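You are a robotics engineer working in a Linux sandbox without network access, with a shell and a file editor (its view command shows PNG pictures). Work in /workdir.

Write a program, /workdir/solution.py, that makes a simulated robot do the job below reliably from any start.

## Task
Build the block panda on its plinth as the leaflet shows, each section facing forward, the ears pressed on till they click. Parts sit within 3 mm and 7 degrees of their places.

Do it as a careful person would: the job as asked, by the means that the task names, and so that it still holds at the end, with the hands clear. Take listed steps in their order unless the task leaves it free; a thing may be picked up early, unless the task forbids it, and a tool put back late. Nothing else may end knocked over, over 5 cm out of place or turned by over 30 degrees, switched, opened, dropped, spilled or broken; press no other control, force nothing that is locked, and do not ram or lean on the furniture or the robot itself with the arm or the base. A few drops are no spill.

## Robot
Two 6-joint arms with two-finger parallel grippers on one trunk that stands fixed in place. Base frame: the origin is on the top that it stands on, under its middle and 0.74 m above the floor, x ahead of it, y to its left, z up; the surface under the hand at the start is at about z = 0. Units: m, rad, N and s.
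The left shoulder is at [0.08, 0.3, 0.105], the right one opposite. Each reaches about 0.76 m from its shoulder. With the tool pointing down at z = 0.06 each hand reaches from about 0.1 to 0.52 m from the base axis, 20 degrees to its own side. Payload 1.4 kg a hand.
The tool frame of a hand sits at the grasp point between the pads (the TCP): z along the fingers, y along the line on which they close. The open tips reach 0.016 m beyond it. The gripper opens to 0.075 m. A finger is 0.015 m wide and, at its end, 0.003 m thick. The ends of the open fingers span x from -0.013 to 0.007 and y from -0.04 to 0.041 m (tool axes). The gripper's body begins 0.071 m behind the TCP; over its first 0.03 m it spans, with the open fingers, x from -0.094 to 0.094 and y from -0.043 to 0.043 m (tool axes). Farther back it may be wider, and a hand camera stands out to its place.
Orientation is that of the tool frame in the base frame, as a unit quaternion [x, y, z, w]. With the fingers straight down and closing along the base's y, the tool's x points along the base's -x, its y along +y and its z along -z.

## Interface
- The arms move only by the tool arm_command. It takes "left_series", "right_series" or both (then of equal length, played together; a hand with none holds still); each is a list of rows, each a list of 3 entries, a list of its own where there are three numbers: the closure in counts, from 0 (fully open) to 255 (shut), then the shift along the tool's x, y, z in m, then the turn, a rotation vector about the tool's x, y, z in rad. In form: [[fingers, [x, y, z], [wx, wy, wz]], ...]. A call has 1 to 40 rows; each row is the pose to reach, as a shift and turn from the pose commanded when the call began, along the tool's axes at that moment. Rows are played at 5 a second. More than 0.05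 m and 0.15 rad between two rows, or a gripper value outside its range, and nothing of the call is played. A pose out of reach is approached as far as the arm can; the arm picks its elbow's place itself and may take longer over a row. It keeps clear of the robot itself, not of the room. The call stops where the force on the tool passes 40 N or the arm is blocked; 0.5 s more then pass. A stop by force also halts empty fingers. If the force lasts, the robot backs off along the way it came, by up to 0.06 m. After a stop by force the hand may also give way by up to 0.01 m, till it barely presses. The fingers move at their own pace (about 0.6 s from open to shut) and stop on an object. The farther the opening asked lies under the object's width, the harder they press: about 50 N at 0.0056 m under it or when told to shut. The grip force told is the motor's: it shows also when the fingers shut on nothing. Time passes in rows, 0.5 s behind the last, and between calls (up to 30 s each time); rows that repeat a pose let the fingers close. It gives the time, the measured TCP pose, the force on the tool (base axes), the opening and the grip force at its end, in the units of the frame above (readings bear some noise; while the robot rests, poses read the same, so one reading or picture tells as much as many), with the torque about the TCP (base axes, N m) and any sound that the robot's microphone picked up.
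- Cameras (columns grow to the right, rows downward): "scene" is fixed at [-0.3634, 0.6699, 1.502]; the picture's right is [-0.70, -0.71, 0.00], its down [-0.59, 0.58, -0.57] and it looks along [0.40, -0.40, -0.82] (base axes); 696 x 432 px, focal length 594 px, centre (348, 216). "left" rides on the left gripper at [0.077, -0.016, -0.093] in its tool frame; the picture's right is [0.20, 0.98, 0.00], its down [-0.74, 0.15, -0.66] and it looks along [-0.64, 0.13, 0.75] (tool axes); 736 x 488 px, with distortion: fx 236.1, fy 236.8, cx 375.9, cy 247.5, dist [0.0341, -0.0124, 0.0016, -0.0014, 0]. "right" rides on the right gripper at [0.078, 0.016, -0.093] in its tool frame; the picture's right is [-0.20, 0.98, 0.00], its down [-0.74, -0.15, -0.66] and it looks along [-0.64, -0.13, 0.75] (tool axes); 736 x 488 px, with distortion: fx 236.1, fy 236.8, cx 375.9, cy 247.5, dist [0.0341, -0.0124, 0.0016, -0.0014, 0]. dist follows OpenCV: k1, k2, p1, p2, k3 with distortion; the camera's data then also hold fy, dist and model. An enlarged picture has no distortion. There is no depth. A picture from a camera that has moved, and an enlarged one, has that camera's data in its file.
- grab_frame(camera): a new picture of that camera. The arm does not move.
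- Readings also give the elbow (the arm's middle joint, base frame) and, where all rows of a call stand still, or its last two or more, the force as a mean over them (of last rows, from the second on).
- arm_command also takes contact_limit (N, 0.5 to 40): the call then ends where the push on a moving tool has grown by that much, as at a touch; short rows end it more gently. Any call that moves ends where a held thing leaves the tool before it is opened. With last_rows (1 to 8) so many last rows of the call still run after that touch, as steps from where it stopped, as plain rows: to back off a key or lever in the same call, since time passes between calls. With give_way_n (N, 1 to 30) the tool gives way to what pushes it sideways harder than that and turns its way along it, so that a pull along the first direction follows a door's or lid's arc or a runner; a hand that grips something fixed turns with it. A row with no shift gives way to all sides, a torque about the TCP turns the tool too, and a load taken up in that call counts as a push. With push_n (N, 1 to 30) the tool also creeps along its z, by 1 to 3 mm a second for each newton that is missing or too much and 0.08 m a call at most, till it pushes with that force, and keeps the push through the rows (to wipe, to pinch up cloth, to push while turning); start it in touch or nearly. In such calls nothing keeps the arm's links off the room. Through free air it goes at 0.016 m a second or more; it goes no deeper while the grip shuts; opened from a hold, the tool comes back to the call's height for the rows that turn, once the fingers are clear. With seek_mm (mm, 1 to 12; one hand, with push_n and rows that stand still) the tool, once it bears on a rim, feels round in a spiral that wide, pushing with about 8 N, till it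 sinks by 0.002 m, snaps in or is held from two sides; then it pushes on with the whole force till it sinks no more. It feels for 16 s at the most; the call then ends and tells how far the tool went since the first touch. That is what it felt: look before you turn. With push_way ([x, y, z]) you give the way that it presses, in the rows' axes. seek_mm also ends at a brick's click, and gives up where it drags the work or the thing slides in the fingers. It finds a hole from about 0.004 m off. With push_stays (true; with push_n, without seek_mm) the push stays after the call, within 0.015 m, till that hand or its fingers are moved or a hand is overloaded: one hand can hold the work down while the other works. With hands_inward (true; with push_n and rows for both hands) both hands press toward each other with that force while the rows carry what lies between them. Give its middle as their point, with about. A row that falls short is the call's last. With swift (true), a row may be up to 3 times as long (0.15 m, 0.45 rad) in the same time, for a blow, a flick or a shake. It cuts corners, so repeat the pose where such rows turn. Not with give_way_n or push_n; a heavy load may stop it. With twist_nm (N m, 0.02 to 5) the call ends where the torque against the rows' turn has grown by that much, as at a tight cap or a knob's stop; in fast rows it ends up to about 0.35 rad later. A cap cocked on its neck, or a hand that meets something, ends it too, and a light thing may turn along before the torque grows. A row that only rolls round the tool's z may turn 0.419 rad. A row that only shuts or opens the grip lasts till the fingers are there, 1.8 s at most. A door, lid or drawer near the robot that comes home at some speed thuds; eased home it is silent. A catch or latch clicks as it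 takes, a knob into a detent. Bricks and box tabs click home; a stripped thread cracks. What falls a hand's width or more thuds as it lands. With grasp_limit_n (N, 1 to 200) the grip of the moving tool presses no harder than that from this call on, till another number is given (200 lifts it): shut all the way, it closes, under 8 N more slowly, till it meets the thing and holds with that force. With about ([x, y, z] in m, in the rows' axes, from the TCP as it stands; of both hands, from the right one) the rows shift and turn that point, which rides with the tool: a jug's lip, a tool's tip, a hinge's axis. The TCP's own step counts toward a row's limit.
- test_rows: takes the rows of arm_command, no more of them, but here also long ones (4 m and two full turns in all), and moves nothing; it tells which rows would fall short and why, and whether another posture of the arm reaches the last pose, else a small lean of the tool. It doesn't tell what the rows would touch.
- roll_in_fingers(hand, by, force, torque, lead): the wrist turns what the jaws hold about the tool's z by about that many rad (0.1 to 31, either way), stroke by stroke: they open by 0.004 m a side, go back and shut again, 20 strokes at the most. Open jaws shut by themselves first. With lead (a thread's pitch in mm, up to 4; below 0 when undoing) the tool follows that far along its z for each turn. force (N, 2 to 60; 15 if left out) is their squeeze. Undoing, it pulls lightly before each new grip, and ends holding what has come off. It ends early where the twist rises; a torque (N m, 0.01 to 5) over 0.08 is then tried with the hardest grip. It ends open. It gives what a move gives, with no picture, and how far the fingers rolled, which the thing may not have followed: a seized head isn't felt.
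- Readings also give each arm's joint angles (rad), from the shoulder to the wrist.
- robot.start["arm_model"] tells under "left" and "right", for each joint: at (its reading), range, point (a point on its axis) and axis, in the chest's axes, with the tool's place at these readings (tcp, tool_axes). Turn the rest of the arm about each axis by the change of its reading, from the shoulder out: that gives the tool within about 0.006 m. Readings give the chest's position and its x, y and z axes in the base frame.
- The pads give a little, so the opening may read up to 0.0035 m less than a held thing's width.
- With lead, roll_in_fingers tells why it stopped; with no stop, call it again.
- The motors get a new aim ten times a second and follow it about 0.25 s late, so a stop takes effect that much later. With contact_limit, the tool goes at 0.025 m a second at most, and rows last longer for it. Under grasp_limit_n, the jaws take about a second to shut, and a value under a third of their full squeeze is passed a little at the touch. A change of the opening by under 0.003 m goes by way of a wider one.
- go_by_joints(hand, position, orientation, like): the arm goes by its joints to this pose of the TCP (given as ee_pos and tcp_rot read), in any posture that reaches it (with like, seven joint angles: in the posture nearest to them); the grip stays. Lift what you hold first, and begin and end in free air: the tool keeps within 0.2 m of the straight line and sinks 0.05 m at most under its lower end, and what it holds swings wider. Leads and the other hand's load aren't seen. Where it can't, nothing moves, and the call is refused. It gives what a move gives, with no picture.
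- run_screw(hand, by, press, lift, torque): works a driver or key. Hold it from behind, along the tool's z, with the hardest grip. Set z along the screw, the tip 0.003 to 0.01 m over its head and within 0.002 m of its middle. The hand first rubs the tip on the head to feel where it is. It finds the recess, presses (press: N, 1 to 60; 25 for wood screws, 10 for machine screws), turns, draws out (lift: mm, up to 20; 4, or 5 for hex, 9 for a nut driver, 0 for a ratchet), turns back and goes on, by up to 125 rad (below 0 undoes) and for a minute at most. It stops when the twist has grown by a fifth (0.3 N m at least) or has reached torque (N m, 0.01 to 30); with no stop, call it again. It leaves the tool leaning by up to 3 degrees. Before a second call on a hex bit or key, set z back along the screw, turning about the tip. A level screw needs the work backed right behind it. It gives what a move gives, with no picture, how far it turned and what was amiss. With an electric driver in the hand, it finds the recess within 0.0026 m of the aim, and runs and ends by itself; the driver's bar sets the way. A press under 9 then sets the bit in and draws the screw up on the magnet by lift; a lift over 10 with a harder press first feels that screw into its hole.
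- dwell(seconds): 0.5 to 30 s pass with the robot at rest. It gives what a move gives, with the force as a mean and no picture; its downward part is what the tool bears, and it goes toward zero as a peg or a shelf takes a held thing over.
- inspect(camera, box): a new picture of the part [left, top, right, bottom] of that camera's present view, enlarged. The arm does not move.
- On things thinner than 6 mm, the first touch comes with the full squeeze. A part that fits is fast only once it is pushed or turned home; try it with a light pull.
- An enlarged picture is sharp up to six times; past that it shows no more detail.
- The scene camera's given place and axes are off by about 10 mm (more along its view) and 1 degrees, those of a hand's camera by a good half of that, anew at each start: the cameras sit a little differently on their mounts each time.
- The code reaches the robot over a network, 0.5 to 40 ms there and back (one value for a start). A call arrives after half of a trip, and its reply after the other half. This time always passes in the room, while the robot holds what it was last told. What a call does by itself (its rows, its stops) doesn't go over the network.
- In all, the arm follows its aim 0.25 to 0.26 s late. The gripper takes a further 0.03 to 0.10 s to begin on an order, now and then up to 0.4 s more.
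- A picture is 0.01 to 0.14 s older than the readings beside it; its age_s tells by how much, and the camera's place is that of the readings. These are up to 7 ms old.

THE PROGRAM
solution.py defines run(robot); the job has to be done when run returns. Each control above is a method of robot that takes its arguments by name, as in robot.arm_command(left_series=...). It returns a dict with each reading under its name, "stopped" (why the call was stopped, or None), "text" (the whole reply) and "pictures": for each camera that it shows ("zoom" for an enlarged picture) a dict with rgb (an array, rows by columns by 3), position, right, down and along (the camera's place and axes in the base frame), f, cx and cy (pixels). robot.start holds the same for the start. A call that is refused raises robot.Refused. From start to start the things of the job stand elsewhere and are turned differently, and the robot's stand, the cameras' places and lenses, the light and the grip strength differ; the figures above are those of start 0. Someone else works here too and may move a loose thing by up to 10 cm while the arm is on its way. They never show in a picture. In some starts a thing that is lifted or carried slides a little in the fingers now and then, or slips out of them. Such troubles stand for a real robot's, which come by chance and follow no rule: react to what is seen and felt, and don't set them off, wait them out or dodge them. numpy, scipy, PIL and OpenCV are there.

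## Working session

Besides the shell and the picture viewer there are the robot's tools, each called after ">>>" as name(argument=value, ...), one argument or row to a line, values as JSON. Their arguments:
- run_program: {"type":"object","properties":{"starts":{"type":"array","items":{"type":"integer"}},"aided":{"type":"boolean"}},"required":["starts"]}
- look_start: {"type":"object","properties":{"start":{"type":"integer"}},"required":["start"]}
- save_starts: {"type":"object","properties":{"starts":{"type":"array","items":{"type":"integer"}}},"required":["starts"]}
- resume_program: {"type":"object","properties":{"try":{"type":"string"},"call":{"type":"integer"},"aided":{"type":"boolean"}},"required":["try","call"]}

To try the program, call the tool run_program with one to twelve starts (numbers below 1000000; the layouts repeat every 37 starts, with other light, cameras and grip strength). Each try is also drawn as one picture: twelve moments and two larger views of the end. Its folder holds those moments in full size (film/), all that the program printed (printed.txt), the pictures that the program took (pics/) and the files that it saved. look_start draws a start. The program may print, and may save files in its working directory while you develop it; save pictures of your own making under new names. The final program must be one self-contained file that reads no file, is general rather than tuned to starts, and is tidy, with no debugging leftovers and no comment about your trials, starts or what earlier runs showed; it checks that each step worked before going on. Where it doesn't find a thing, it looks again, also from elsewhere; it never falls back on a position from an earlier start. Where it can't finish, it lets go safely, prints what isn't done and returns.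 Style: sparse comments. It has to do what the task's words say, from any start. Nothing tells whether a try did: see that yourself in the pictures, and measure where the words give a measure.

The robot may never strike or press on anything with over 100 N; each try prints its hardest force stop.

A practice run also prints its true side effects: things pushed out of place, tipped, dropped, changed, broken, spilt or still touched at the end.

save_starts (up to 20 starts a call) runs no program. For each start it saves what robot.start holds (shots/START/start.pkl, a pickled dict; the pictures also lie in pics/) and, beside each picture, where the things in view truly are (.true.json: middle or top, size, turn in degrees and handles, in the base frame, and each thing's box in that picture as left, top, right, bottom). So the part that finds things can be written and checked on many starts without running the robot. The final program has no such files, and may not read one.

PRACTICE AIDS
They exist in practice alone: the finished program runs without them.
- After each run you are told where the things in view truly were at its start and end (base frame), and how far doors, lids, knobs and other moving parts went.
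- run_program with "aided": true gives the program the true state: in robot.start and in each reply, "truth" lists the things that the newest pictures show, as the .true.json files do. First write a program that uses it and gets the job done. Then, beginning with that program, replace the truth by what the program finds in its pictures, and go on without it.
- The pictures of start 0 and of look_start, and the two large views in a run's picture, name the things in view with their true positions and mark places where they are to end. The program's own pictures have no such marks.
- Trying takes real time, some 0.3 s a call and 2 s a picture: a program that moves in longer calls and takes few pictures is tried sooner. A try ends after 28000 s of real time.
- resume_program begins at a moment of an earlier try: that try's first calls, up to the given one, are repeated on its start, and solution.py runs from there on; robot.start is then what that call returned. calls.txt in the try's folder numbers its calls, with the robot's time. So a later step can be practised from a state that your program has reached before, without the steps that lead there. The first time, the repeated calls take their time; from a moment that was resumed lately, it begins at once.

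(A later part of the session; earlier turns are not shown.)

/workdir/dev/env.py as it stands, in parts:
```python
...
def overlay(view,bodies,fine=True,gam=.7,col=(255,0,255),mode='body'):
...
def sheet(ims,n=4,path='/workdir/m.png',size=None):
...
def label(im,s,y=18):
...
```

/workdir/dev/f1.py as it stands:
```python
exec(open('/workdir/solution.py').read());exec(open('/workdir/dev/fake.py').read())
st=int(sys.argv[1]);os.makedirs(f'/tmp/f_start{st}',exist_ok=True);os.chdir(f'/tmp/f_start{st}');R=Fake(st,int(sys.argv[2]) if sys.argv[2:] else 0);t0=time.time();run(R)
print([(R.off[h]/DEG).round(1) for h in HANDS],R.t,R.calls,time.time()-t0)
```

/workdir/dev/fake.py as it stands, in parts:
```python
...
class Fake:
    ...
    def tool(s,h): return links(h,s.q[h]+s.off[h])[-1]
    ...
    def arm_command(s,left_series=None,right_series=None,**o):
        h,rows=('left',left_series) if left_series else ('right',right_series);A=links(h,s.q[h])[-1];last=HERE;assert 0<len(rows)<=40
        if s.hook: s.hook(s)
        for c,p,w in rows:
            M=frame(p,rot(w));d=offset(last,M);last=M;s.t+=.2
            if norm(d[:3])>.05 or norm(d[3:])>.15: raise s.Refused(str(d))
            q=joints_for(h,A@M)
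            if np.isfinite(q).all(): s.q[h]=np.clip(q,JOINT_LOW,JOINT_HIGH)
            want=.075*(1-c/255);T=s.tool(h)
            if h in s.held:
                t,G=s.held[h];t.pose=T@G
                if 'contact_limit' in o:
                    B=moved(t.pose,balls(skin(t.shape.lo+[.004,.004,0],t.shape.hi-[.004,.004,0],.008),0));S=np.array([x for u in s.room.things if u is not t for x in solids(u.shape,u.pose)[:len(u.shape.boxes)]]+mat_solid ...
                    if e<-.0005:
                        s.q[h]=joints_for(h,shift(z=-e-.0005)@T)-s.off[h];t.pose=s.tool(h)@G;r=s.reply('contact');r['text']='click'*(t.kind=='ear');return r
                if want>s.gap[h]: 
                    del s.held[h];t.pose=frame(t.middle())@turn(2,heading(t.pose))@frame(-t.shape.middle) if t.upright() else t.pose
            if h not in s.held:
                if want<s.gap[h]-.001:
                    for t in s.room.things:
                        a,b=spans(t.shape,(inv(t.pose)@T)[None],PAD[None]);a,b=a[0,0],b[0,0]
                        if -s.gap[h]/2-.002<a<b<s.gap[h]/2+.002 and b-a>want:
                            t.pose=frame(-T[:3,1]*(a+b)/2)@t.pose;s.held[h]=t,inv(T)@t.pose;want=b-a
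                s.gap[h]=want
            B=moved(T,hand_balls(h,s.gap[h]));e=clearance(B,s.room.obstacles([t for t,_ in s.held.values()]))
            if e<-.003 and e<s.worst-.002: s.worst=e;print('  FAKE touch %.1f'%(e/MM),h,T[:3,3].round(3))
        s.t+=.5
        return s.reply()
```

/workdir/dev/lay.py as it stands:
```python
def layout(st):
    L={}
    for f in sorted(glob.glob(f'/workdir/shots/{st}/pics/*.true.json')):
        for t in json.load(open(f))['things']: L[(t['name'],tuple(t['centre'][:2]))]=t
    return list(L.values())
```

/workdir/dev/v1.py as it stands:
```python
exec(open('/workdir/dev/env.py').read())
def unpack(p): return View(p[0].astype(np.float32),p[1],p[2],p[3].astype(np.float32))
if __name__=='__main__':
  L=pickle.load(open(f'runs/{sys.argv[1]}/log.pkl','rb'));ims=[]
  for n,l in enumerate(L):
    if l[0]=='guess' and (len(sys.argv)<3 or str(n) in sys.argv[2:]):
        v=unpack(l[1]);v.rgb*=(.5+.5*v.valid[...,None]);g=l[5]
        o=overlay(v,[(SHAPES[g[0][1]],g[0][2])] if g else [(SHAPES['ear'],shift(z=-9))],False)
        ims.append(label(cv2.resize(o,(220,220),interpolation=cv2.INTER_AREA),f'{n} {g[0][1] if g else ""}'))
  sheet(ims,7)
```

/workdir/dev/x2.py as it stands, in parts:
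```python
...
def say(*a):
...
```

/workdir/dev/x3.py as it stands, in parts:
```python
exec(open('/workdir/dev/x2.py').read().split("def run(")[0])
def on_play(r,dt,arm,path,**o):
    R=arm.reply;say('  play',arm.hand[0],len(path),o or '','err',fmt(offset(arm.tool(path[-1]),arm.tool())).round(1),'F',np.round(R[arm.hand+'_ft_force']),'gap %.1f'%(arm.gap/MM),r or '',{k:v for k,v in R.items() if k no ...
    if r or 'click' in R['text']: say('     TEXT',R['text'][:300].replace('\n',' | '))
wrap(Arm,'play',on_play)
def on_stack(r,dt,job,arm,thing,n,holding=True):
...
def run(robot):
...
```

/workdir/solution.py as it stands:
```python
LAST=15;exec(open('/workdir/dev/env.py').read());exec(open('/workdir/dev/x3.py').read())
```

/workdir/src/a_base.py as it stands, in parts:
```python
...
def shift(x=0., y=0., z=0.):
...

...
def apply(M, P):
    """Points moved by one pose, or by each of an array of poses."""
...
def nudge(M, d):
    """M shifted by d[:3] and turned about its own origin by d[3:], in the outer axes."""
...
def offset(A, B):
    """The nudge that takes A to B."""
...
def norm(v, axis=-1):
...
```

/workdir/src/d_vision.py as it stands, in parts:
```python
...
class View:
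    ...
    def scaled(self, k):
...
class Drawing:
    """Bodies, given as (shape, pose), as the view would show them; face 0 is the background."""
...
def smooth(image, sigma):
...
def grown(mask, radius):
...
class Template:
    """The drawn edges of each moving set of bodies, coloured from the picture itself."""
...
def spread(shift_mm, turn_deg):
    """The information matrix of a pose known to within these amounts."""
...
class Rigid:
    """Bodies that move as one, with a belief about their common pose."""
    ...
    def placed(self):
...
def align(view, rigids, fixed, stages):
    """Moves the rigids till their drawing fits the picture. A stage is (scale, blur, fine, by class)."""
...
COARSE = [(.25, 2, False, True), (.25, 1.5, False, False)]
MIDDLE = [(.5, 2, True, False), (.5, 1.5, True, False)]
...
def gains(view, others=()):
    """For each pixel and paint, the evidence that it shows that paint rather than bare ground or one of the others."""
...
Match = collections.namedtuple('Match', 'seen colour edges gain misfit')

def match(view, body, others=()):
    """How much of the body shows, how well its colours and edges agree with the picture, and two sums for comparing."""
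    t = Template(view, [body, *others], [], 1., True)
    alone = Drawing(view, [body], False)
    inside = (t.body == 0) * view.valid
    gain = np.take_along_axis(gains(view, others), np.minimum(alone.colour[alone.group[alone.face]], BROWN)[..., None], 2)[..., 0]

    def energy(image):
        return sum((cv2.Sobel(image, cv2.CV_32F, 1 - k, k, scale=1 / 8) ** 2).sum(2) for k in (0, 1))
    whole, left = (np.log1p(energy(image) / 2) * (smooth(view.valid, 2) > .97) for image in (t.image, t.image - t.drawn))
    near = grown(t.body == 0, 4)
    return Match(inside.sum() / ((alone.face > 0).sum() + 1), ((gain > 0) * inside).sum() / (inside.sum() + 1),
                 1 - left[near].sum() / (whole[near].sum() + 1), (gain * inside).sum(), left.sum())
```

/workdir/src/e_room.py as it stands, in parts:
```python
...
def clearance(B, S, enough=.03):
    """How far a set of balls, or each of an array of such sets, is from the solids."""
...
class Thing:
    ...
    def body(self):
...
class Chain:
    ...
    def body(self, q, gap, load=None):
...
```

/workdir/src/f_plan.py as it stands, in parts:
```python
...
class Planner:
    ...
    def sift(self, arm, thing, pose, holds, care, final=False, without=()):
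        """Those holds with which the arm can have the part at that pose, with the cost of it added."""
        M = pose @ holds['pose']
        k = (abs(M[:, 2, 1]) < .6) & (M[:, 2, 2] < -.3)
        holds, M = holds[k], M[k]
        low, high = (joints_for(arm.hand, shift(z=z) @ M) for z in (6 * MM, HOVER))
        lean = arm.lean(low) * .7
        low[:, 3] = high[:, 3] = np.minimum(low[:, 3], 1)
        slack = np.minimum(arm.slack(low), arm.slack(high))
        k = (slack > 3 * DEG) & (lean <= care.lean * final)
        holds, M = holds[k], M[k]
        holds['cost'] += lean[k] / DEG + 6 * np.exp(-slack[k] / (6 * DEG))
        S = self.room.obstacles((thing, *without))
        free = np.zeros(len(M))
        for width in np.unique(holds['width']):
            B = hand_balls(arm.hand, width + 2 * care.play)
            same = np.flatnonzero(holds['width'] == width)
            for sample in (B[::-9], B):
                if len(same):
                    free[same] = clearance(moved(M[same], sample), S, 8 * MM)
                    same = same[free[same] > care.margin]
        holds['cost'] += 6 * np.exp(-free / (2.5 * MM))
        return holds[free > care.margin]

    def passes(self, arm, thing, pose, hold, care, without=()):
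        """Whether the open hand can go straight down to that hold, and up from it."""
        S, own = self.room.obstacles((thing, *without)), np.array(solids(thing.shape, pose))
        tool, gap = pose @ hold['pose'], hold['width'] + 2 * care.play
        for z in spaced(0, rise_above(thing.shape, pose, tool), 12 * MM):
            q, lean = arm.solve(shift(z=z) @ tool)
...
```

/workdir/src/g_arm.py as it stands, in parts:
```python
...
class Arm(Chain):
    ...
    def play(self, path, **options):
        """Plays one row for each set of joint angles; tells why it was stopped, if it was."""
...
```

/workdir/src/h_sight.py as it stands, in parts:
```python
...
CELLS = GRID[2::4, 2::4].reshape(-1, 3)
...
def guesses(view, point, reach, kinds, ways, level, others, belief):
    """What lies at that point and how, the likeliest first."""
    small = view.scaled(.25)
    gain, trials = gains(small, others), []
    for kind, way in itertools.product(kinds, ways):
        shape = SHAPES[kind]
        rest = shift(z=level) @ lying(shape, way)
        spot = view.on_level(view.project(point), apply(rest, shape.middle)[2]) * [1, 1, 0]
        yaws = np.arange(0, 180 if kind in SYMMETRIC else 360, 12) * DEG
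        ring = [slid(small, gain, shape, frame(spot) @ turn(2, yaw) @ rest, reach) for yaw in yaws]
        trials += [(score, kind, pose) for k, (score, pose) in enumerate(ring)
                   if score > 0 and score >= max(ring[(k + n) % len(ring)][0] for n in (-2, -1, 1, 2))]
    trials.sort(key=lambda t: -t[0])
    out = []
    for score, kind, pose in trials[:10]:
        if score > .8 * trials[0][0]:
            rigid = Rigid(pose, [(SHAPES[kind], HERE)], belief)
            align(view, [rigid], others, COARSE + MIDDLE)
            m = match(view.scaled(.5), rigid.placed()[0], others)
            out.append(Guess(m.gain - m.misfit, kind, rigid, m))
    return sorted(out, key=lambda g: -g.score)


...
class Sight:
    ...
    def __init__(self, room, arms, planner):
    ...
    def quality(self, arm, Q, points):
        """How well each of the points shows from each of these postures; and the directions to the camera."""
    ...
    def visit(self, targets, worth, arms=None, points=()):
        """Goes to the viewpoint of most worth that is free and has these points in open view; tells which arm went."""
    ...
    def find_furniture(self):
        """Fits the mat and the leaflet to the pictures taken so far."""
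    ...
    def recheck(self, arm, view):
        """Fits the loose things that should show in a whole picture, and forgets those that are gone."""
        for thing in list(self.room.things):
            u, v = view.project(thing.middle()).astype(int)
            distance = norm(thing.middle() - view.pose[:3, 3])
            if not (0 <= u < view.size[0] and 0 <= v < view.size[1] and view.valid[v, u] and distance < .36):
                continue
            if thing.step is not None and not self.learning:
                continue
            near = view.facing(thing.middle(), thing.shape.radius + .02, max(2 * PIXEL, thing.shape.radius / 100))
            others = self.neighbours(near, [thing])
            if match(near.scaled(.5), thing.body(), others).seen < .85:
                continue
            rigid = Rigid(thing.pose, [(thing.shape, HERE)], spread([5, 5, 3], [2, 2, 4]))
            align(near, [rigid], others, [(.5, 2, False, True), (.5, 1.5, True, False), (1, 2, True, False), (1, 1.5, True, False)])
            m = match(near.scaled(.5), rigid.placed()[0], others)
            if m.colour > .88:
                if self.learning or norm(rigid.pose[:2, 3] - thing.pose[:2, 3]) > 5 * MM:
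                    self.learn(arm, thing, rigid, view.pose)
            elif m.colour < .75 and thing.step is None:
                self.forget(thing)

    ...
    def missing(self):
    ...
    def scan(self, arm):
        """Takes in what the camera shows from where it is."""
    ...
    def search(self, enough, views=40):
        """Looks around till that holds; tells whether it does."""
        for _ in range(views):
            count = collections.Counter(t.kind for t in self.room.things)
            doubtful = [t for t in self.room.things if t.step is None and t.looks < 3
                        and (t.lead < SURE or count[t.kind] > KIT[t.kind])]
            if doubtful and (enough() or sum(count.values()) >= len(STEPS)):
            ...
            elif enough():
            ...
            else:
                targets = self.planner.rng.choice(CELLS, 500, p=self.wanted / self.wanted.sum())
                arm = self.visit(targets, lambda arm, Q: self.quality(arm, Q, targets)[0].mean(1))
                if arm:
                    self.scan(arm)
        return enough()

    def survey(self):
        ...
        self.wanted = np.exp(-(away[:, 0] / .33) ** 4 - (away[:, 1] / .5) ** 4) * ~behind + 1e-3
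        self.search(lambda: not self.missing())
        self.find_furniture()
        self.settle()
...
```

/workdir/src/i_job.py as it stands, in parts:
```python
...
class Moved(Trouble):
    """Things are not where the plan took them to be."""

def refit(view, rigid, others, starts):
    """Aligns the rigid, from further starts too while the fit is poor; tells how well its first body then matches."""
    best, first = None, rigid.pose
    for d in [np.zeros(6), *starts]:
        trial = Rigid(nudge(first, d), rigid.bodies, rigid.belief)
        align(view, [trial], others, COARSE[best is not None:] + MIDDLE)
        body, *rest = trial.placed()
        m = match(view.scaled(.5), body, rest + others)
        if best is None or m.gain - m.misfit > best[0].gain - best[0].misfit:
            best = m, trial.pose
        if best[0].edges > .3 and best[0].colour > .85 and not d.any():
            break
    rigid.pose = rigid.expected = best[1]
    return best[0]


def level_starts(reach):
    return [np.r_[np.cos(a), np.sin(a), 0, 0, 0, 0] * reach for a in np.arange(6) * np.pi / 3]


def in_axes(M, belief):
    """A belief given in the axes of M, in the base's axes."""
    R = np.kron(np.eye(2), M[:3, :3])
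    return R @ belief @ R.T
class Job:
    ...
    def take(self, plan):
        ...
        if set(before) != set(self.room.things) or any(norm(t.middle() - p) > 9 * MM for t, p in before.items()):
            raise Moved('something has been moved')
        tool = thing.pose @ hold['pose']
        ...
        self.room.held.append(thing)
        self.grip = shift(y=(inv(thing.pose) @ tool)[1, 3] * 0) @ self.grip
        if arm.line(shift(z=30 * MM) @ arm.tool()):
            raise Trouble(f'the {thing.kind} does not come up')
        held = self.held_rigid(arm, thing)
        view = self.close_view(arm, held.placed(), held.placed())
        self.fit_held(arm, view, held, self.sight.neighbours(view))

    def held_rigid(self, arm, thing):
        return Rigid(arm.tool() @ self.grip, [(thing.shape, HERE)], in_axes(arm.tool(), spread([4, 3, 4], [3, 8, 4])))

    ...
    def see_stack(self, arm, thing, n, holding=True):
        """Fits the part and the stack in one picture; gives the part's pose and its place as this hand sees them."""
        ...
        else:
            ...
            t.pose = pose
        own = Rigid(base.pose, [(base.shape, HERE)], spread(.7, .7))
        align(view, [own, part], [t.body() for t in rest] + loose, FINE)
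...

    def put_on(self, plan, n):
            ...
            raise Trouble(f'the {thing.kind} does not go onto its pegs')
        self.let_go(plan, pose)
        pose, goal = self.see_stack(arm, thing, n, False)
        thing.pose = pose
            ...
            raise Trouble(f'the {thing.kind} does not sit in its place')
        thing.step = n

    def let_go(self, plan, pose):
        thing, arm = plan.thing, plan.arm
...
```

```bash
cd /workdir; cat > dev/v3.py <<'E'
exec(open('/workdir/dev/v1.py').read().split("if __name__")[0])
L=pickle.load(open(f'runs/{sys.argv[1]}/log.pkl','rb'));ims=[];sz=int(sys.argv[2])
sel=[int(a) for a in sys.argv[3:]] or [n for n,l in enumerate(L) if l[0]=='stack']
for n in sel:
    l=L[abs(n)];v=unpack(l[1]);v.rgb*=(.6+.4*v.valid[...,None]);k=sz/v.size[0];v=v.scaled(k) 
    B=[(SHAPES[k],M) for k,M in l[2]] if l[0] in('stack','refit') else [(SHAPES[g[1]],g[2]) for g in l[5][:1]] if l[0]=='guess' else [(SHAPES[k],M) for k,M in l[4]]
    o=overlay(v,B if n>=0 and B else [(SHAPES['ear'],shift(z=-9))],False)
    ims.append(label(cv2.resize(o,(sz,sz*o.shape[0]//o.shape[1])),f'{n}'))
sheet(ims,min(len(ims),max(1,1500//sz)))
E
python dev/v3.py 012_start0 300
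```

```text
(no output)
```

View /workdir/m.png

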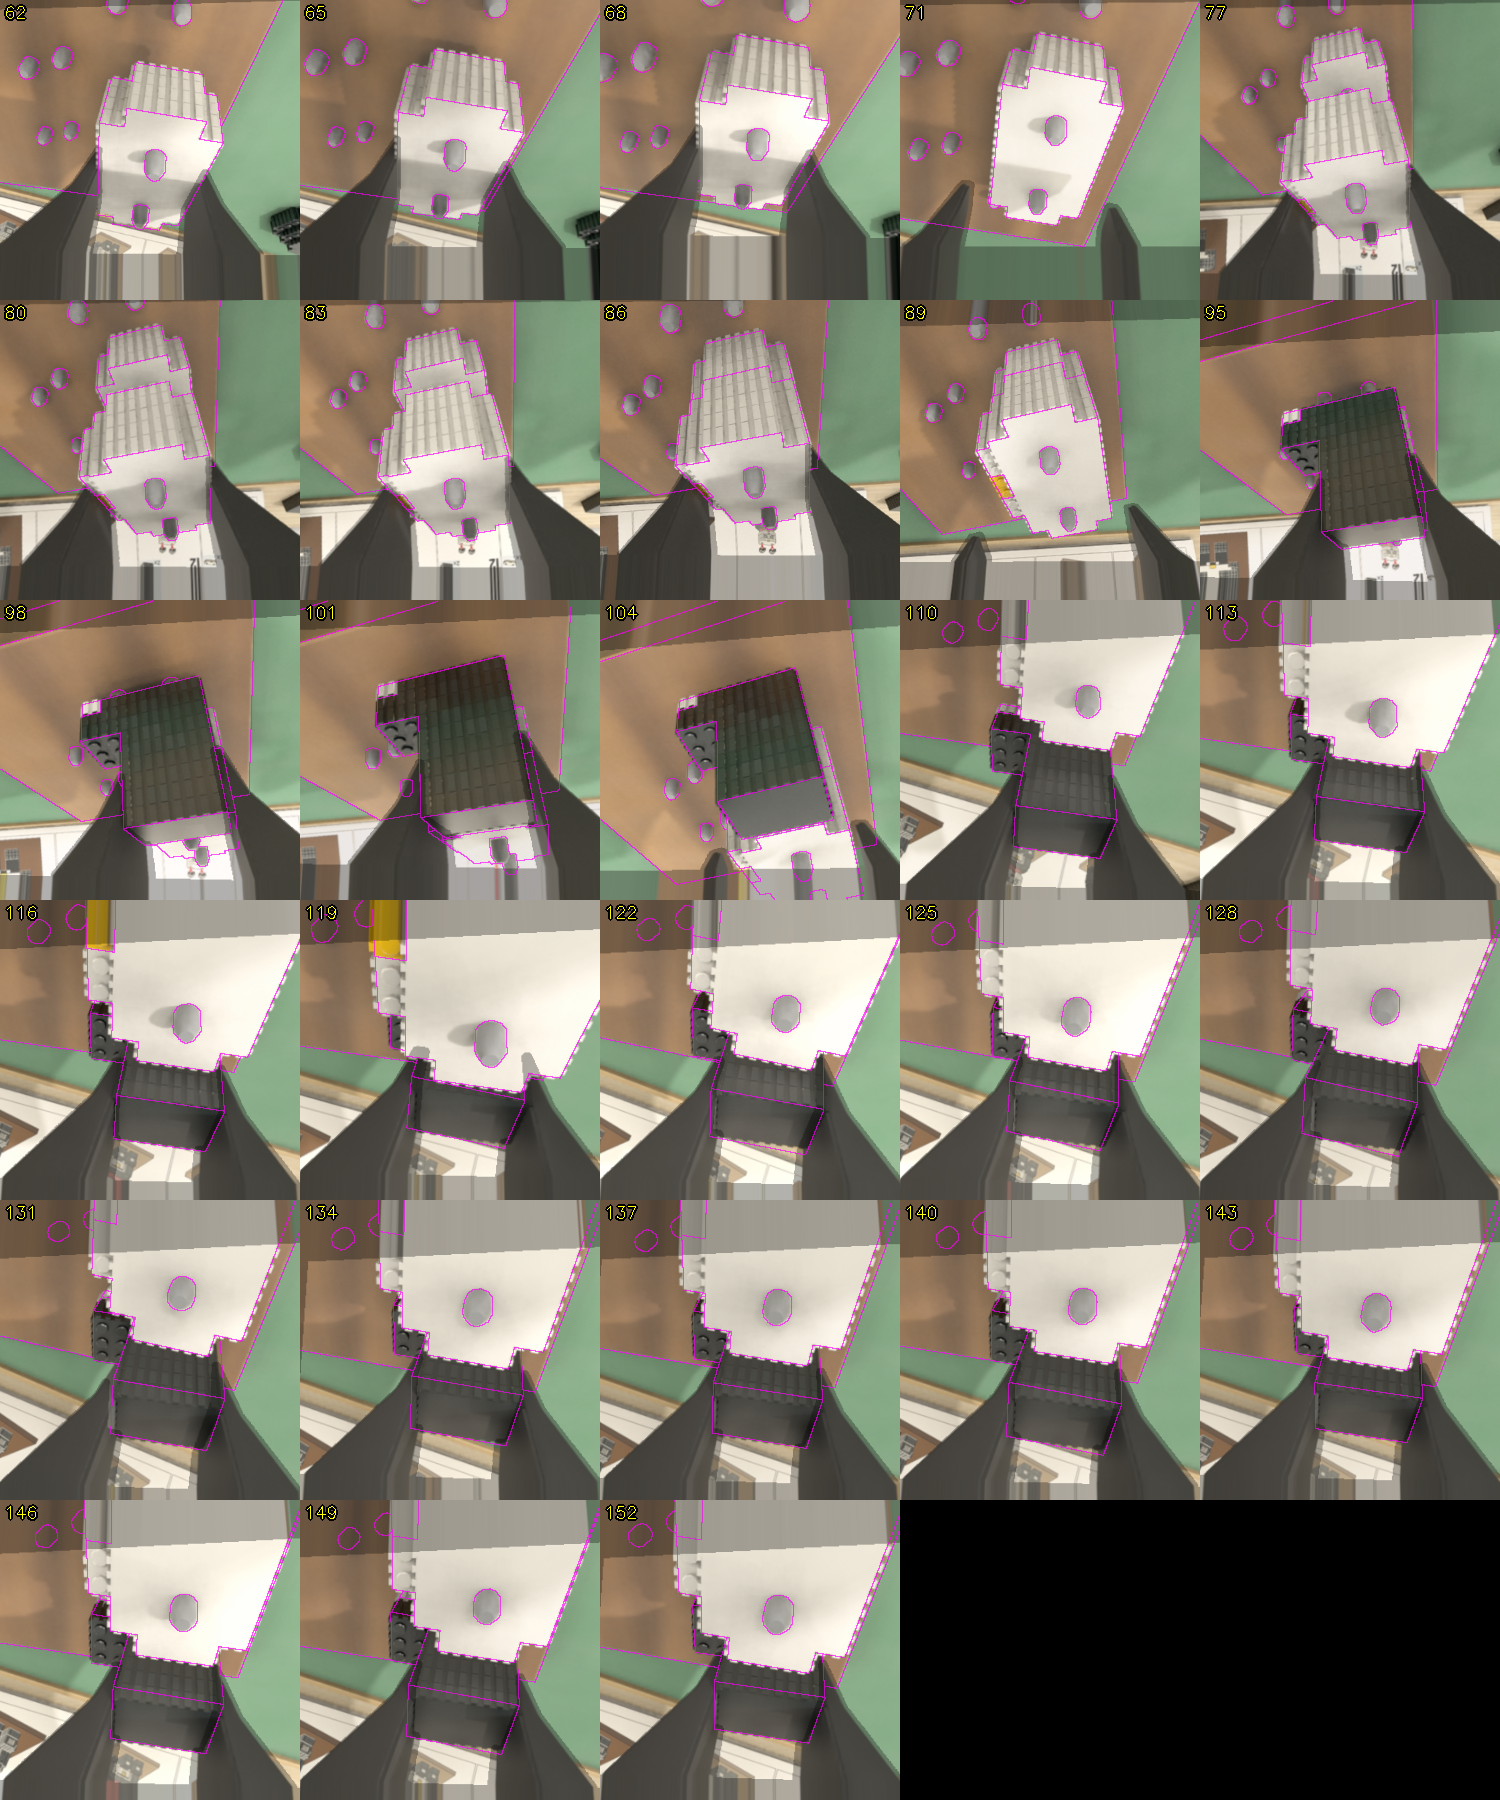

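```bash
cd /workdir; python - <<'E'
s=open('src/i_job.py').read()
a=s.index("def refit(");b=s.index("def level_starts")
s=s[:a]+'''def refit(view, rigid, others, starts):
    """Aligns the rigid from where it is and, unless a coarser start agrees, from further starts; tells how well it fits."""
    fits = []
    for d, stages in [(np.zeros(6), MIDDLE), *[(d, COARSE + MIDDLE) for d in [np.zeros(6), *starts]]]:
        trial = Rigid(rigid.pose, rigid.bodies, rigid.belief)
        trial.pose = nudge(rigid.pose, d)
        align(view, [trial], others, stages)
        if not any(apart(trial.pose, pose) < .6 * MM for _, _, pose in fits):
            m = match(view.scaled(.5), trial.placed(), others)
            fits.append((m.gain / 3 - m.misfit + 100 * (not fits), m, trial.pose))
        _, m, pose = max(fits, key=lambda f: f[0])
        if stages is not MIDDLE and len(fits) == 1 and m.edges > .2:
            break
    rigid.pose = pose
    return m


def apart(A, B):
    d = offset(A, B)
    return norm(d[:3]) + .03 * norm(d[3:])


'''+s[b:]
s=s.replace('''        self.grip = shift(y=(inv(thing.pose) @ tool)[1, 3] * 0) @ self.grip
''','').replace('''        held = self.held_rigid(arm, thing)
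''','''        held = Rigid(arm.tool() @ self.grip, [(thing.shape, HERE)], spread(4, 8))
''').replace("spread([4, 3, 4], [3, 8, 4])","spread([2, .2, 2], [.2, 3, .2])")
s=s.replace('''        self.let_go(plan, pose)
        pose, goal = self.see_stack(arm, thing, n, False)''','''        if thing.kind == 'ear':
            arm.play([arm.q] * 8, push_n=25)
            pose, goal = self.see_stack(arm, thing, n)
        self.let_go(plan, pose)
        pose, goal = self.see_stack(arm, thing, n, False)''')
s=s.replace('''            raise Moved('something has been moved')''','''            raise Moved('something has been moved ' + str([(t.kind, (t.middle() - p).round(3)) for t, p in before.items() if norm(t.middle() - p) > .009] + [t.kind for t in set(before) ^ set(self.room.things)]))''')
open('src/i_job.py','w').write(s)

s=open('src/d_vision.py').read()
a=s.index("def match(")
s=s[:a]+'''def match(view, bodies, others=()):
    """How much of the bodies shows, how well their colours and edges agree with the picture, and two sums for comparing."""
    t = Template(view, [*bodies, *others], [], 1., True)
    alone, shown = Drawing(view, bodies, False), (t.body >= 0) & (t.body < len(bodies))
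    inside = shown * view.valid
    paint = np.minimum(alone.colour[alone.group[alone.face]], BROWN)
    gain = np.take_along_axis(gains(view, others), paint[..., None], 2)[..., 0]

    def energy(image):
        return sum((cv2.Sobel(image, cv2.CV_32F, 1 - k, k, scale=1 / 8) ** 2).sum(2) for k in (0, 1))
    whole, left = (np.log1p(energy(image) / 2) * (smooth(view.valid, 2) > .97) for image in (t.image, t.image - t.drawn))
    near = grown(shown, 4)
    return Match(inside.sum() / ((alone.face > 0).sum() + 1), ((gain > 0) * inside).sum() / (inside.sum() + 1),
                 1 - left[near].sum() / (whole[near].sum() + 1), (gain * inside).sum(), left.sum())
'''
open('src/d_vision.py','w').write(s)

s=open('src/h_sight.py').read()
s=s.replace("rigid.placed()[0], others","rigid.placed(), others").replace("thing.body(), others).seen","[thing.body()], others).seen")
s=s.replace('''                targets = self.planner.rng.choice(CELLS, 500, p=self.wanted / self.wanted.sum())
                arm = self.visit(targets, lambda arm, Q: self.quality(arm, Q, targets)[0].mean(1))
                if arm:
                    self.scan(arm)
        return enough()
''','''                self.explore(self.wanted)
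        return enough()

    def explore(self, wanted, arms=None):
        """Takes the view that shows the most of what is wanted."""
        targets = self.planner.rng.choice(CELLS, 500, p=wanted / wanted.sum())
        arm = self.visit(targets, lambda arm, Q: self.quality(arm, Q, targets)[0].mean(1), arms)
        if arm:
            self.scan(arm)
''').replace('''        self.search(lambda: not self.missing())
        self.find_furniture()''','''        for arm in np.repeat(self.arms[::-1], 3):
            self.explore(self.wanted * (1.1 + SIDE[arm.hand] * np.tanh(CELLS[:, 1] / .1)), [arm])
        self.search(lambda: not self.missing())
        self.find_furniture()''')
open('src/h_sight.py','w').write(s)

s=open('src/f_plan.py').read()
s=s.replace('''        holds['cost'] += 6 * np.exp(-free / (2.5 * MM))
        return holds[free > care.margin]
''','''        holds['cost'] += 6 * np.exp(-free / (2.5 * MM))
        holds, M = holds[free > care.margin], M[free > care.margin]
        if final and len(M):
            eyes, middle = apply(M, CAMERA_BALLS[:1, :3] * [1, SIDE[arm.hand], 1]), apply(pose, thing.shape.middle)
            lines = middle + (eyes - middle) * np.linspace(.1, .8, 12)[:, None]
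            holds['cost'] += 5 * (clearance(np.pad(lines, ((0, 0), (0, 0), (0, 1))), S) < 0)
        return holds
''')
open('src/f_plan.py','w').write(s)
s=open('dev/x3.py').read()
s=s.replace("{k:v for k,v in R.items() if k not in KEYS} or ''","{k:v for k,v in R.items() if k not in KEYS and 'allow' not in k and 'mean f' not in k} or ''").replace("r or '',","(r or '')[:90],").replace("if r or 'click' in R['text']: say('     TEXT',R['text'][:300].replace('\\n',' | '))","if 'click' in R['text'] or 'push_n' in o: say('     TEXT',R['text'].replace('\\n',' | '))")
s=s.replace("def run(","Trouble.__init__=lambda s,m: (Exception.__init__(s,m),say('TROUBLE',m))[0]\ndef run(")
open('dev/x3.py','w').write(s)
E
sed -i 's/+\[.004,.004,0\]/+[.008,.008,0]/;s/-\[.004,.004,0\]/-[.008,.008,0]/' dev/fake.py; python dev/f1.py 0; grep TROUB /tmp/f_start0/detail.txt
```

```text
Traceback (most recent call last):
  File "/workdir/dev/f1.py", line 1, in <module>
    exec(open('/workdir/solution.py').read());exec(open('/workdir/dev/fake.py').read())
    ~~~~^^^^^^^^^^^^^^^^^^^^^^^^^^^^^^^^^^^^^
  File "<string>", line 1, in <module>
  File "<string>", line 1
    exec(open('/workdir/dev/x2.py').read().split("Trouble.__init__=lambda s,m: (Exception.__init__(s,m),say('TROUBLE',m))[0]
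                                                 ^
SyntaxError: unterminated string literal (detected at line 1)
```

>>> run_program(
  starts=[0,1],
)

```text
start 0: the program crashed; ended at 0 s after 0 calls; force stops 0; side effects: none; picture: runs/013_start0/film.png
truly, at the start (base frame, m): weighted plinth middle [0.354, 0.019, 0.022], turned 14.0 degrees; hip section middle [0.101, 0.097, 0.017], turned -96.0 degrees; belly section middle [0.345, -0.139, 0.029], turned -12.0 degrees; panda arm middle [0.267, 0.282, 0.036], turned 93.0 degrees; panda leg middle [0.565, 0.295, 0.014], turned -108.0 degrees; panda foot middle [0.244, 0.171, 0.021], turned 111.0 degrees; panda arm middle [0.535, -0.269, 0.027], turned 33.0 degrees; panda leg middle [0.277, -0.214, 0.023], turned -73.0 degrees; panda foot middle [0.165, -0.28, 0.012], turned -6.0 degrees; shoulder section middle [0.424, 0.271, 0.026], turned 83.0 degrees; panda scarf middle [0.251, -0.345, 0.023], turned 21.0 degrees; snout section middle [0.35, 0.32, 0.026], turned -90.0 degrees; eye section middle [0.443, -0.246, 0.026], turned -173.0 degrees; head top middle [0.345, -0.31, 0.023], turned -90.0 degrees; panda ear middle [0.168, 0.201, 0.012], turned -175.0 degrees; panda ear middle [0.417, -0.35, 0.021], turned 179.0 degrees
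truly, at the end (base frame, m): weighted plinth middle [0.354, 0.019, 0.022], turned 14.0 degrees; hip section middle [0.101, 0.097, 0.017], turned -96.0 degrees; belly section middle [0.345, -0.139, 0.029], turned -12.0 degrees; panda arm middle [0.267, 0.282, 0.036], turned 93.0 degrees; panda leg middle [0.565, 0.295, 0.014], turned -108.0 degrees; panda foot middle [0.244, 0.171, 0.021], turned 111.0 degrees; panda arm middle [0.535, -0.269, 0.027], turned 33.0 degrees; panda leg middle [0.277, -0.214, 0.023], turned -73.0 degrees; panda foot middle [0.165, -0.28, 0.012], turned -6.0 degrees; shoulder section middle [0.424, 0.271, 0.026], turned 83.0 degrees; panda scarf middle [0.251, -0.345, 0.023], turned 21.0 degrees; snout section middle [0.35, 0.32, 0.026], turned -90.0 degrees; eye section middle [0.443, -0.246, 0.026], turned -173.0 degrees; head top middle [0.345, -0.31, 0.023], turned -90.0 degrees; panda ear middle [0.168, 0.201, 0.012], turned -175.0 degrees; panda ear middle [0.417, -0.35, 0.021], turned 179.0 degrees
Traceback (most recent call last):
  File "solution.py", line 1, in <module>
    LAST=15;exec(open('/workdir/dev/env.py').read());exec(open('/workdir/dev/x3.py').read())
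                                                     ~~~~^^^^^^^^^^^^^^^^^^^^^^^^^^^^^^^^^^^
  File "<string>", line 1
    exec(open('/workdir/dev/x2.py').read().split("Trouble.__init__=lambda s,m: (Exception.__init__(s,m),say('TROUBLE',m))[0]
                                                 ^
SyntaxError: unterminated string literal (detected at line 1)

start 1: the program crashed; ended at 0 s after 0 calls; force stops 0; side effects: none; picture: runs/013_start1/film.png
truly, at the start (base frame, m): weighted plinth middle [0.396, -0.127, 0.023], turned 9.0 degrees; hip section middle [0.312, 0.35, 0.017], turned -146.0 degrees; belly section middle [0.44, -0.27, 0.029], turned -90.0 degrees; panda arm middle [0.354, 0.074, 0.036], turned 101.0 degrees; panda leg middle [0.228, -0.03, 0.023], turned -10.0 degrees; panda foot middle [0.084, 0.092, 0.012], turned 13.0 degrees; panda arm middle [0.244, -0.451, 0.036], turned -46.0 degrees; panda leg middle [0.237, -0.116, 0.023], turned -28.0 degrees; panda foot middle [0.288, -0.246, 0.021], turned 150.0 degrees; shoulder section middle [0.395, 0.225, 0.026], turned 87.0 degrees; panda scarf middle [0.125, -0.195, 0.014], turned 63.0 degrees; snout section middle [0.471, 0.047, 0.026], turned -89.0 degrees; eye section middle [0.433, -0.384, 0.026], turned -100.0 degrees; head top middle [0.251, -0.359, 0.023], turned 112.0 degrees; panda ear middle [0.149, 0.023, 0.012], turned 155.0 degrees; panda ear middle [0.164, -0.088, 0.012], turned 141.0 degrees
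truly, at the end (base frame, m): weighted plinth middle [0.396, -0.127, 0.023], turned 9.0 degrees; hip section middle [0.312, 0.35, 0.017], turned -146.0 degrees; belly section middle [0.44, -0.27, 0.029], turned -90.0 degrees; panda arm middle [0.354, 0.074, 0.036], turned 101.0 degrees; panda leg middle [0.228, -0.03, 0.023], turned -10.0 degrees; panda foot middle [0.084, 0.092, 0.012], turned 13.0 degrees; panda arm middle [0.244, -0.451, 0.036], turned -46.0 degrees; panda leg middle [0.237, -0.116, 0.023], turned -28.0 degrees; panda foot middle [0.288, -0.246, 0.021], turned 150.0 degrees; shoulder section middle [0.395, 0.225, 0.026], turned 87.0 degrees; panda scarf middle [0.125, -0.195, 0.014], turned 63.0 degrees; snout section middle [0.471, 0.047, 0.026], turned -89.0 degrees; eye section middle [0.433, -0.384, 0.026], turned -100.0 degrees; head top middle [0.251, -0.359, 0.023], turned 112.0 degrees; panda ear middle [0.149, 0.023, 0.012], turned 155.0 degrees; panda ear middle [0.164, -0.088, 0.012], turned 141.0 degrees
Traceback (most recent call last):
  File "solution.py", line 1, in <module>
    LAST=15;exec(open('/workdir/dev/env.py').read());exec(open('/workdir/dev/x3.py').read())
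                                                     ~~~~^^^^^^^^^^^^^^^^^^^^^^^^^^^^^^^^^^^
  File "<string>", line 1
    exec(open('/workdir/dev/x2.py').read().split("Trouble.__init__=lambda s,m: (Exception.__init__(s,m),say('TROUBLE',m))[0]
                                                 ^
SyntaxError: unterminated string literal (detected at line 1)
```

```bash
cd /workdir; python - <<'E'
s=open('dev/x3.py').read().split('\n')
s=['''exec(open('/workdir/dev/x2.py').read().split("def ru"+"n(")[0])''']+s[2:]
open('dev/x3.py','w').write('\n'.join(s))
E
python dev/f1.py 0; grep TROUB /tmp/f_start0/detail.txt
```

```text
n 16 max err [0.9 1.3 0.8 0.3 0.2 0.6] bad [] mat [0.344 0.003] leaf [0.534 0.003]
real 49
Traceback (most recent call last):
  File "<string>", line 23, in run
  File "/workdir/src/i_job.py", line 218, in do_step
    return self.put_on(plan, n)
           ~~~~~~~~~~~^^^^^^^^^
  File "/workdir/src/i_job.py", line 182, in put_on
    raise Trouble(f'the {thing.kind} does not sit in its place')
Trouble: the foot does not sit in its place
built 7 real 93
[array([ 0.3, -0.3,  1.3,  0.2, -1.1,  0.7]), array([ 2.6,  1.9, -1.4, -2.5, -1.2,  0.1])] 282.9999999999942 245 93.49888896942139
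TROUBLE the foot does not sit in its place
```

```bash
cd /workdir; tail -22 /tmp/f_start0/detail.txt | cut -c1-130; mkdir -p runs/fake; cp /tmp/f_start0/log.pkl runs/fake/; n=$(grep ' see ' /tmp/f_start0/detail.txt | tail -3 | awk '{print $2}'); python dev/v3.py fake 400 $n
```

```text
  play r 4  err [-0.  0. -0. -0.  0.  0.] F [0 0 0] gap 24.0   
  refit 174 0.1s foot [0.89 0.98 0.83]
 grip [-0.09 -0.08  0.18 -0.14 -0.04  0.01]
  play r 21  err [ 0.  0.  0. -0. -0. -0.] F [0 0 0] gap 24.0   
travel 0.2s right [ 0.38 -0.01  0.09] [ 0.  0.  0. -0. -0. -0.]
  refit 175 0.2s leg [0.75 0.99 0.61]
  refit 176 0.1s foot [0.89 0.99 0.78]
 see 177 0.8s foot [ 0.2 -0.4 21.9  0.2 -0.5 -0.2] [0.75 0.99 0.61] [0.89 0.99 0.78]
  play r 2  err [-0.  0.  0.  0. -0. -0.] F [0 0 0] gap 24.0   
  refit 178 0.2s leg [0.75 0.99 0.62]
  refit 179 0.1s foot [0.89 0.98 0.78]
 see 180 0.7s foot [ 0.9 -0.  11.6  0.1 -0.3  0.1] [0.75 0.99 0.62] [0.89 0.98 0.78]
  play r 6 {'contact_limit': 12} err [ 0.   0.   1.5 -0.  -0.   0. ] F [0 0 0] gap 24.0 contact  
  refit 181 0.2s leg [0.75 0.99 0.51]
  refit 182 0.1s foot [0.62 0.96 0.6 ]
 see 183 0.7s foot [ 1.7 -0.6 -2.3 -0.4 -0.8 -0.1] [0.75 0.99 0.51] [0.62 0.96 0.6 ]
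  play r 3  err [ 0.  0.  0.  0. -0. -0.] F [0 0 0] gap 34.4   
  play r 4  err [ 0. -0.  0.  0. -0. -0.] F [0 0 0] gap 34.4   
  refit 184 0.7s leg [0.72 0.99 0.36]
  refit 185 0.1s foot [0.92 0.97 0.64]
 see 186 1.2s foot [ 4.6 -0.9 -6.5  2.  -2.3  0.3] [0.72 0.99 0.36] [0.92 0.97 0.64]
TROUBLE the foot does not sit in its place
```

View /workdir/m.png

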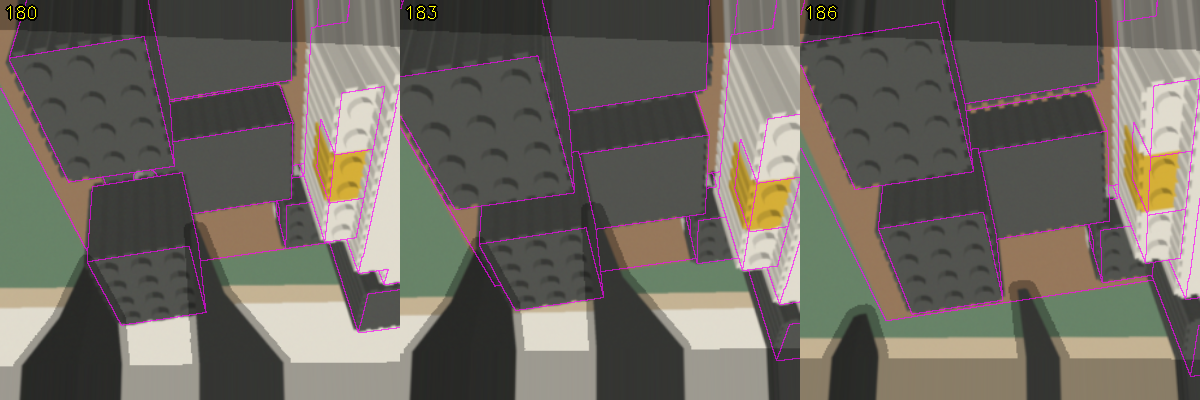

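```bash
cd /workdir; python - <<'E'
s=open('src/i_job.py').read()
s=s.replace('''        thing.step = n

''','''        thing.step, thing.pose = n, self.room.plinth.pose @ STEPS[n].place

''').replace("own = Rigid(base.pose, [(base.shape, HERE)], spread(.7, .7))","own = Rigid(base.pose, [(base.shape, HERE)], spread([.3, .3, .1], [.1, .1, .3]))")
open('src/i_job.py','w').write(s)
E
python -c "exec(open('solution.py').read())"
```

```text
(no output)
```

>>> run_program(
  starts=[0,1],
)

```text
start 0: the program did not end by itself; ended at 686 s after 407 calls; force stops 0; side effects: panda foot0 is still touched; picture: runs/014_start0/film.png
truly, at the start (base frame, m): weighted plinth middle [0.354, 0.019, 0.022], turned 14.0 degrees; hip section middle [0.101, 0.097, 0.017], turned -96.0 degrees; belly section middle [0.345, -0.139, 0.029], turned -12.0 degrees; panda arm middle [0.267, 0.282, 0.036], turned 93.0 degrees; panda leg middle [0.565, 0.295, 0.014], turned -108.0 degrees; panda foot middle [0.244, 0.171, 0.021], turned 111.0 degrees; panda arm middle [0.535, -0.269, 0.027], turned 33.0 degrees; panda leg middle [0.277, -0.214, 0.023], turned -73.0 degrees; panda foot middle [0.165, -0.28, 0.012], turned -6.0 degrees; shoulder section middle [0.424, 0.271, 0.026], turned 83.0 degrees; panda scarf middle [0.251, -0.345, 0.023], turned 21.0 degrees; snout section middle [0.35, 0.32, 0.026], turned -90.0 degrees; eye section middle [0.443, -0.246, 0.026], turned -173.0 degrees; head top middle [0.345, -0.31, 0.023], turned -90.0 degrees; panda ear middle [0.168, 0.201, 0.012], turned -175.0 degrees; panda ear middle [0.417, -0.35, 0.021], turned 179.0 degrees
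truly, at the end (base frame, m): weighted plinth middle [0.354, 0.019, 0.022], turned 14.0 degrees; hip section middle [0.346, 0.054, 0.042], turned 14.0 degrees; belly section middle [0.347, 0.05, 0.069], turned 14.0 degrees; panda arm middle [0.4, 0.06, 0.052], turned 14.0 degrees; panda leg middle [0.382, 0.003, 0.039], turned 14.0 degrees; panda foot middle [0.296, 0.029, 0.266], turned 17.0 degrees; panda arm middle [0.294, 0.033, 0.052], turned 14.0 degrees; panda leg middle [0.337, -0.009, 0.039], turned 14.0 degrees; panda foot middle [0.165, -0.28, 0.012], turned -6.0 degrees; shoulder section middle [0.424, 0.271, 0.026], turned 83.0 degrees; panda scarf middle [0.251, -0.345, 0.023], turned 21.0 degrees; snout section middle [0.35, 0.32, 0.026], turned -90.0 degrees; eye section middle [0.443, -0.246, 0.026], turned -173.0 degrees; head top middle [0.345, -0.31, 0.023], turned -90.0 degrees; panda ear middle [0.168, 0.201, 0.012], turned -175.0 degrees; panda ear middle [0.417, -0.35, 0.021], turned 179.0 degrees
n 15 max err [2.3 4.4 0.9 0.3 1.  1.9] bad [('plinth', 'plinth', [0.35, 0.03, 0.02], [-7.0, 6.0, -0.0, -0.0, 0.0, 1.0]), ('eyes', 'eyes', [0.44, -0.24, 0.02], [-1.0, 7.0, -2.0, -0.0, 0.0, 2.0]), ('ear', 'ear', [0.42, -0.34, 0.02], [-0.0, 7.0, 0.0, -0.0, 0.0, 1.0]), ('arm', 'arm', [0.53, -0.26, 0.03], [-0.0, 8.0, -1.0, -0.0, 0.0, 1.0]), ('hip', 'hip', [0.09, 0.1, 0.01], [-8.0, -0.0, 0.0, 0.0, 0.0, 1.0]), ('snout', 'snout', [0.34, 0.33, 0.02], [-15.0, 6.0, -1.0, 0.0, -0.0, 1.0]), ('shoulder', 'shoulder', [0.41, 0.28, 0.02], [-14.0, 8.0, -1.0, 0.0, 1.0, 1.0]), ('ear', 'ear', [0.16, 0.2, 0.01], [-11.0, -1.0, 1.0, -0.0, 0.0, 1.0]), ('foot', 'foot', [0.16, -0.28, 0.02], [-0.0, 0.0, 7.0, -0.0, 0.0, 1.0]), ('belly', 'belly', [0.34, -0.13, 0.02], [-4.0, 5.0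, -1.0, 1.0, 1.0, 1.0]), ('foot', 'foot', [0.23, 0.18, 0.02], [-10.0, 5.0, 1.0, 0.0, 0.0, 1.0]), ('arm', 'arm', [0.25, 0.28, 0.04], [-14.0, 1.0, -0.0, 0.0, 1.0, 1.0])] mat [0.335 0.01 ] leaf [0.53  0.015]
real 680

start 1: the program ran to its end; ended at 356 s after 231 calls; force stops 1, the hardest at 49 N; side effects: panda leg1 is still touched; picture: runs/014_start1/film.png
truly, at the start (base frame, m): weighted plinth middle [0.396, -0.127, 0.023], turned 9.0 degrees; hip section middle [0.312, 0.35, 0.017], turned -146.0 degrees; belly section middle [0.44, -0.27, 0.029], turned -90.0 degrees; panda arm middle [0.354, 0.074, 0.036], turned 101.0 degrees; panda leg middle [0.228, -0.03, 0.023], turned -10.0 degrees; panda foot middle [0.084, 0.092, 0.012], turned 13.0 degrees; panda arm middle [0.244, -0.451, 0.036], turned -46.0 degrees; panda leg middle [0.237, -0.116, 0.023], turned -28.0 degrees; panda foot middle [0.288, -0.246, 0.021], turned 150.0 degrees; shoulder section middle [0.395, 0.225, 0.026], turned 87.0 degrees; panda scarf middle [0.125, -0.195, 0.014], turned 63.0 degrees; snout section middle [0.471, 0.047, 0.026], turned -89.0 degrees; eye section middle [0.433, -0.384, 0.026], turned -100.0 degrees; head top middle [0.251, -0.359, 0.023], turned 112.0 degrees; panda ear middle [0.149, 0.023, 0.012], turned 155.0 degrees; panda ear middle [0.164, -0.088, 0.012], turned 141.0 degrees
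truly, at the end (base frame, m): weighted plinth middle [0.396, -0.126, 0.023], turned 8.0 degrees; hip section middle [0.391, -0.09, 0.042], turned -172.0 degrees; belly section middle [0.392, -0.094, 0.069], turned 8.0 degrees; panda arm middle [0.446, -0.091, 0.053], turned 9.0 degrees; panda leg middle [0.228, -0.03, 0.023], turned -10.0 degrees; panda foot middle [0.084, 0.092, 0.012], turned 13.0 degrees; panda arm middle [0.338, -0.107, 0.053], turned 9.0 degrees; panda leg middle [0.377, -0.151, 0.044], turned 9.0 degrees; panda foot middle [0.288, -0.246, 0.021], turned 150.0 degrees; shoulder section middle [0.395, 0.225, 0.026], turned 87.0 degrees; panda scarf middle [0.125, -0.195, 0.014], turned 63.0 degrees; snout section middle [0.471, 0.047, 0.026], turned -89.0 degrees; eye section middle [0.433, -0.384, 0.026], turned -100.0 degrees; head top middle [0.251, -0.359, 0.023], turned 112.0 degrees; panda ear middle [0.149, 0.023, 0.012], turned 155.0 degrees; panda ear middle [0.164, -0.088, 0.012], turned 141.0 degrees
n 16 max err [4.6 4.3 1.  0.2 0.3 1.2] bad [('plinth', 'plinth', [0.4, -0.13, 0.02], [7.0, -4.0, -1.0, 1.0, -1.0, -1.0]), ('eyes', 'eyes', [0.44, -0.39, 0.02], [4.0, -6.0, -1.0, -0.0, -0.0, -1.0]), ('belly', 'belly', [0.45, -0.27, 0.02], [6.0, -5.0, -1.0, 0.0, -0.0, -1.0]), ('arm', 'arm', [0.36, 0.07, 0.04], [9.0, -5.0, -0.0, 0.0, 0.0, -1.0]), ('snout', 'snout', [0.48, 0.04, 0.02], [10.0, -5.0, -3.0, 0.0, -0.0, -1.0]), ('leg', 'leg', [0.24, -0.12, 0.02], [5.0, -4.0, -0.0, -0.0, 0.0, -1.0]), ('leg', 'leg', [0.24, -0.03, 0.02], [8.0, -4.0, -0.0, -0.0, 0.0, -1.0]), ('shoulder', 'shoulder', [0.41, 0.22, 0.02], [13.0, -5.0, -1.0, 0.0, 0.0, -1.0]), ('ear', 'ear', [0.16, 0.02, 0.01], [9.0, 0.0, 0.0, 0.0, 0.0, -1.0]), ('ear', 'ear', [0.17, -0.09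, 0.01], [9.0, -4.0, -3.0, 0.0, -0.0, -1.0]), ('hip', 'hip', [0.33, 0.35, 0.01], [16.0, -2.0, -1.0, 0.0, 0.0, -1.0]), ('foot', 'foot', [0.09, 0.09, 0.01], [8.0, 1.0, 1.0, 0.0, 0.0, -1.0])] mat [ 0.351 -0.099] leaf [ 0.546 -0.104]
real 338
Traceback (most recent call last):
  File "<string>", line 23, in run
  File "/workdir/src/i_job.py", line 218, in do_step
    return self.put_on(plan, n)
           ~~~~~~~~~~~^^^^^^^^^
  File "/workdir/src/i_job.py", line 163, in put_on
    self.hover(arm, goal @ shift(z=OVER_PEGS) @ inv(self.grip), 1 * MM, 2, goal[:3, 3])
    ~~~~~~~~~~^^^^^^^^^^^^^^^^^^^^^^^^^^^^^^^^^^^^^^^^^^^^^^^^^^^^^^^^^^^^^^^^^^^^^^^^^
  File "/workdir/src/i_job.py", line 65, in hover
    raise Trouble(f'the {arm.hand} hand was stopped')
<run_path>.Trouble: the right hand was stopped
built 4 real 595
```

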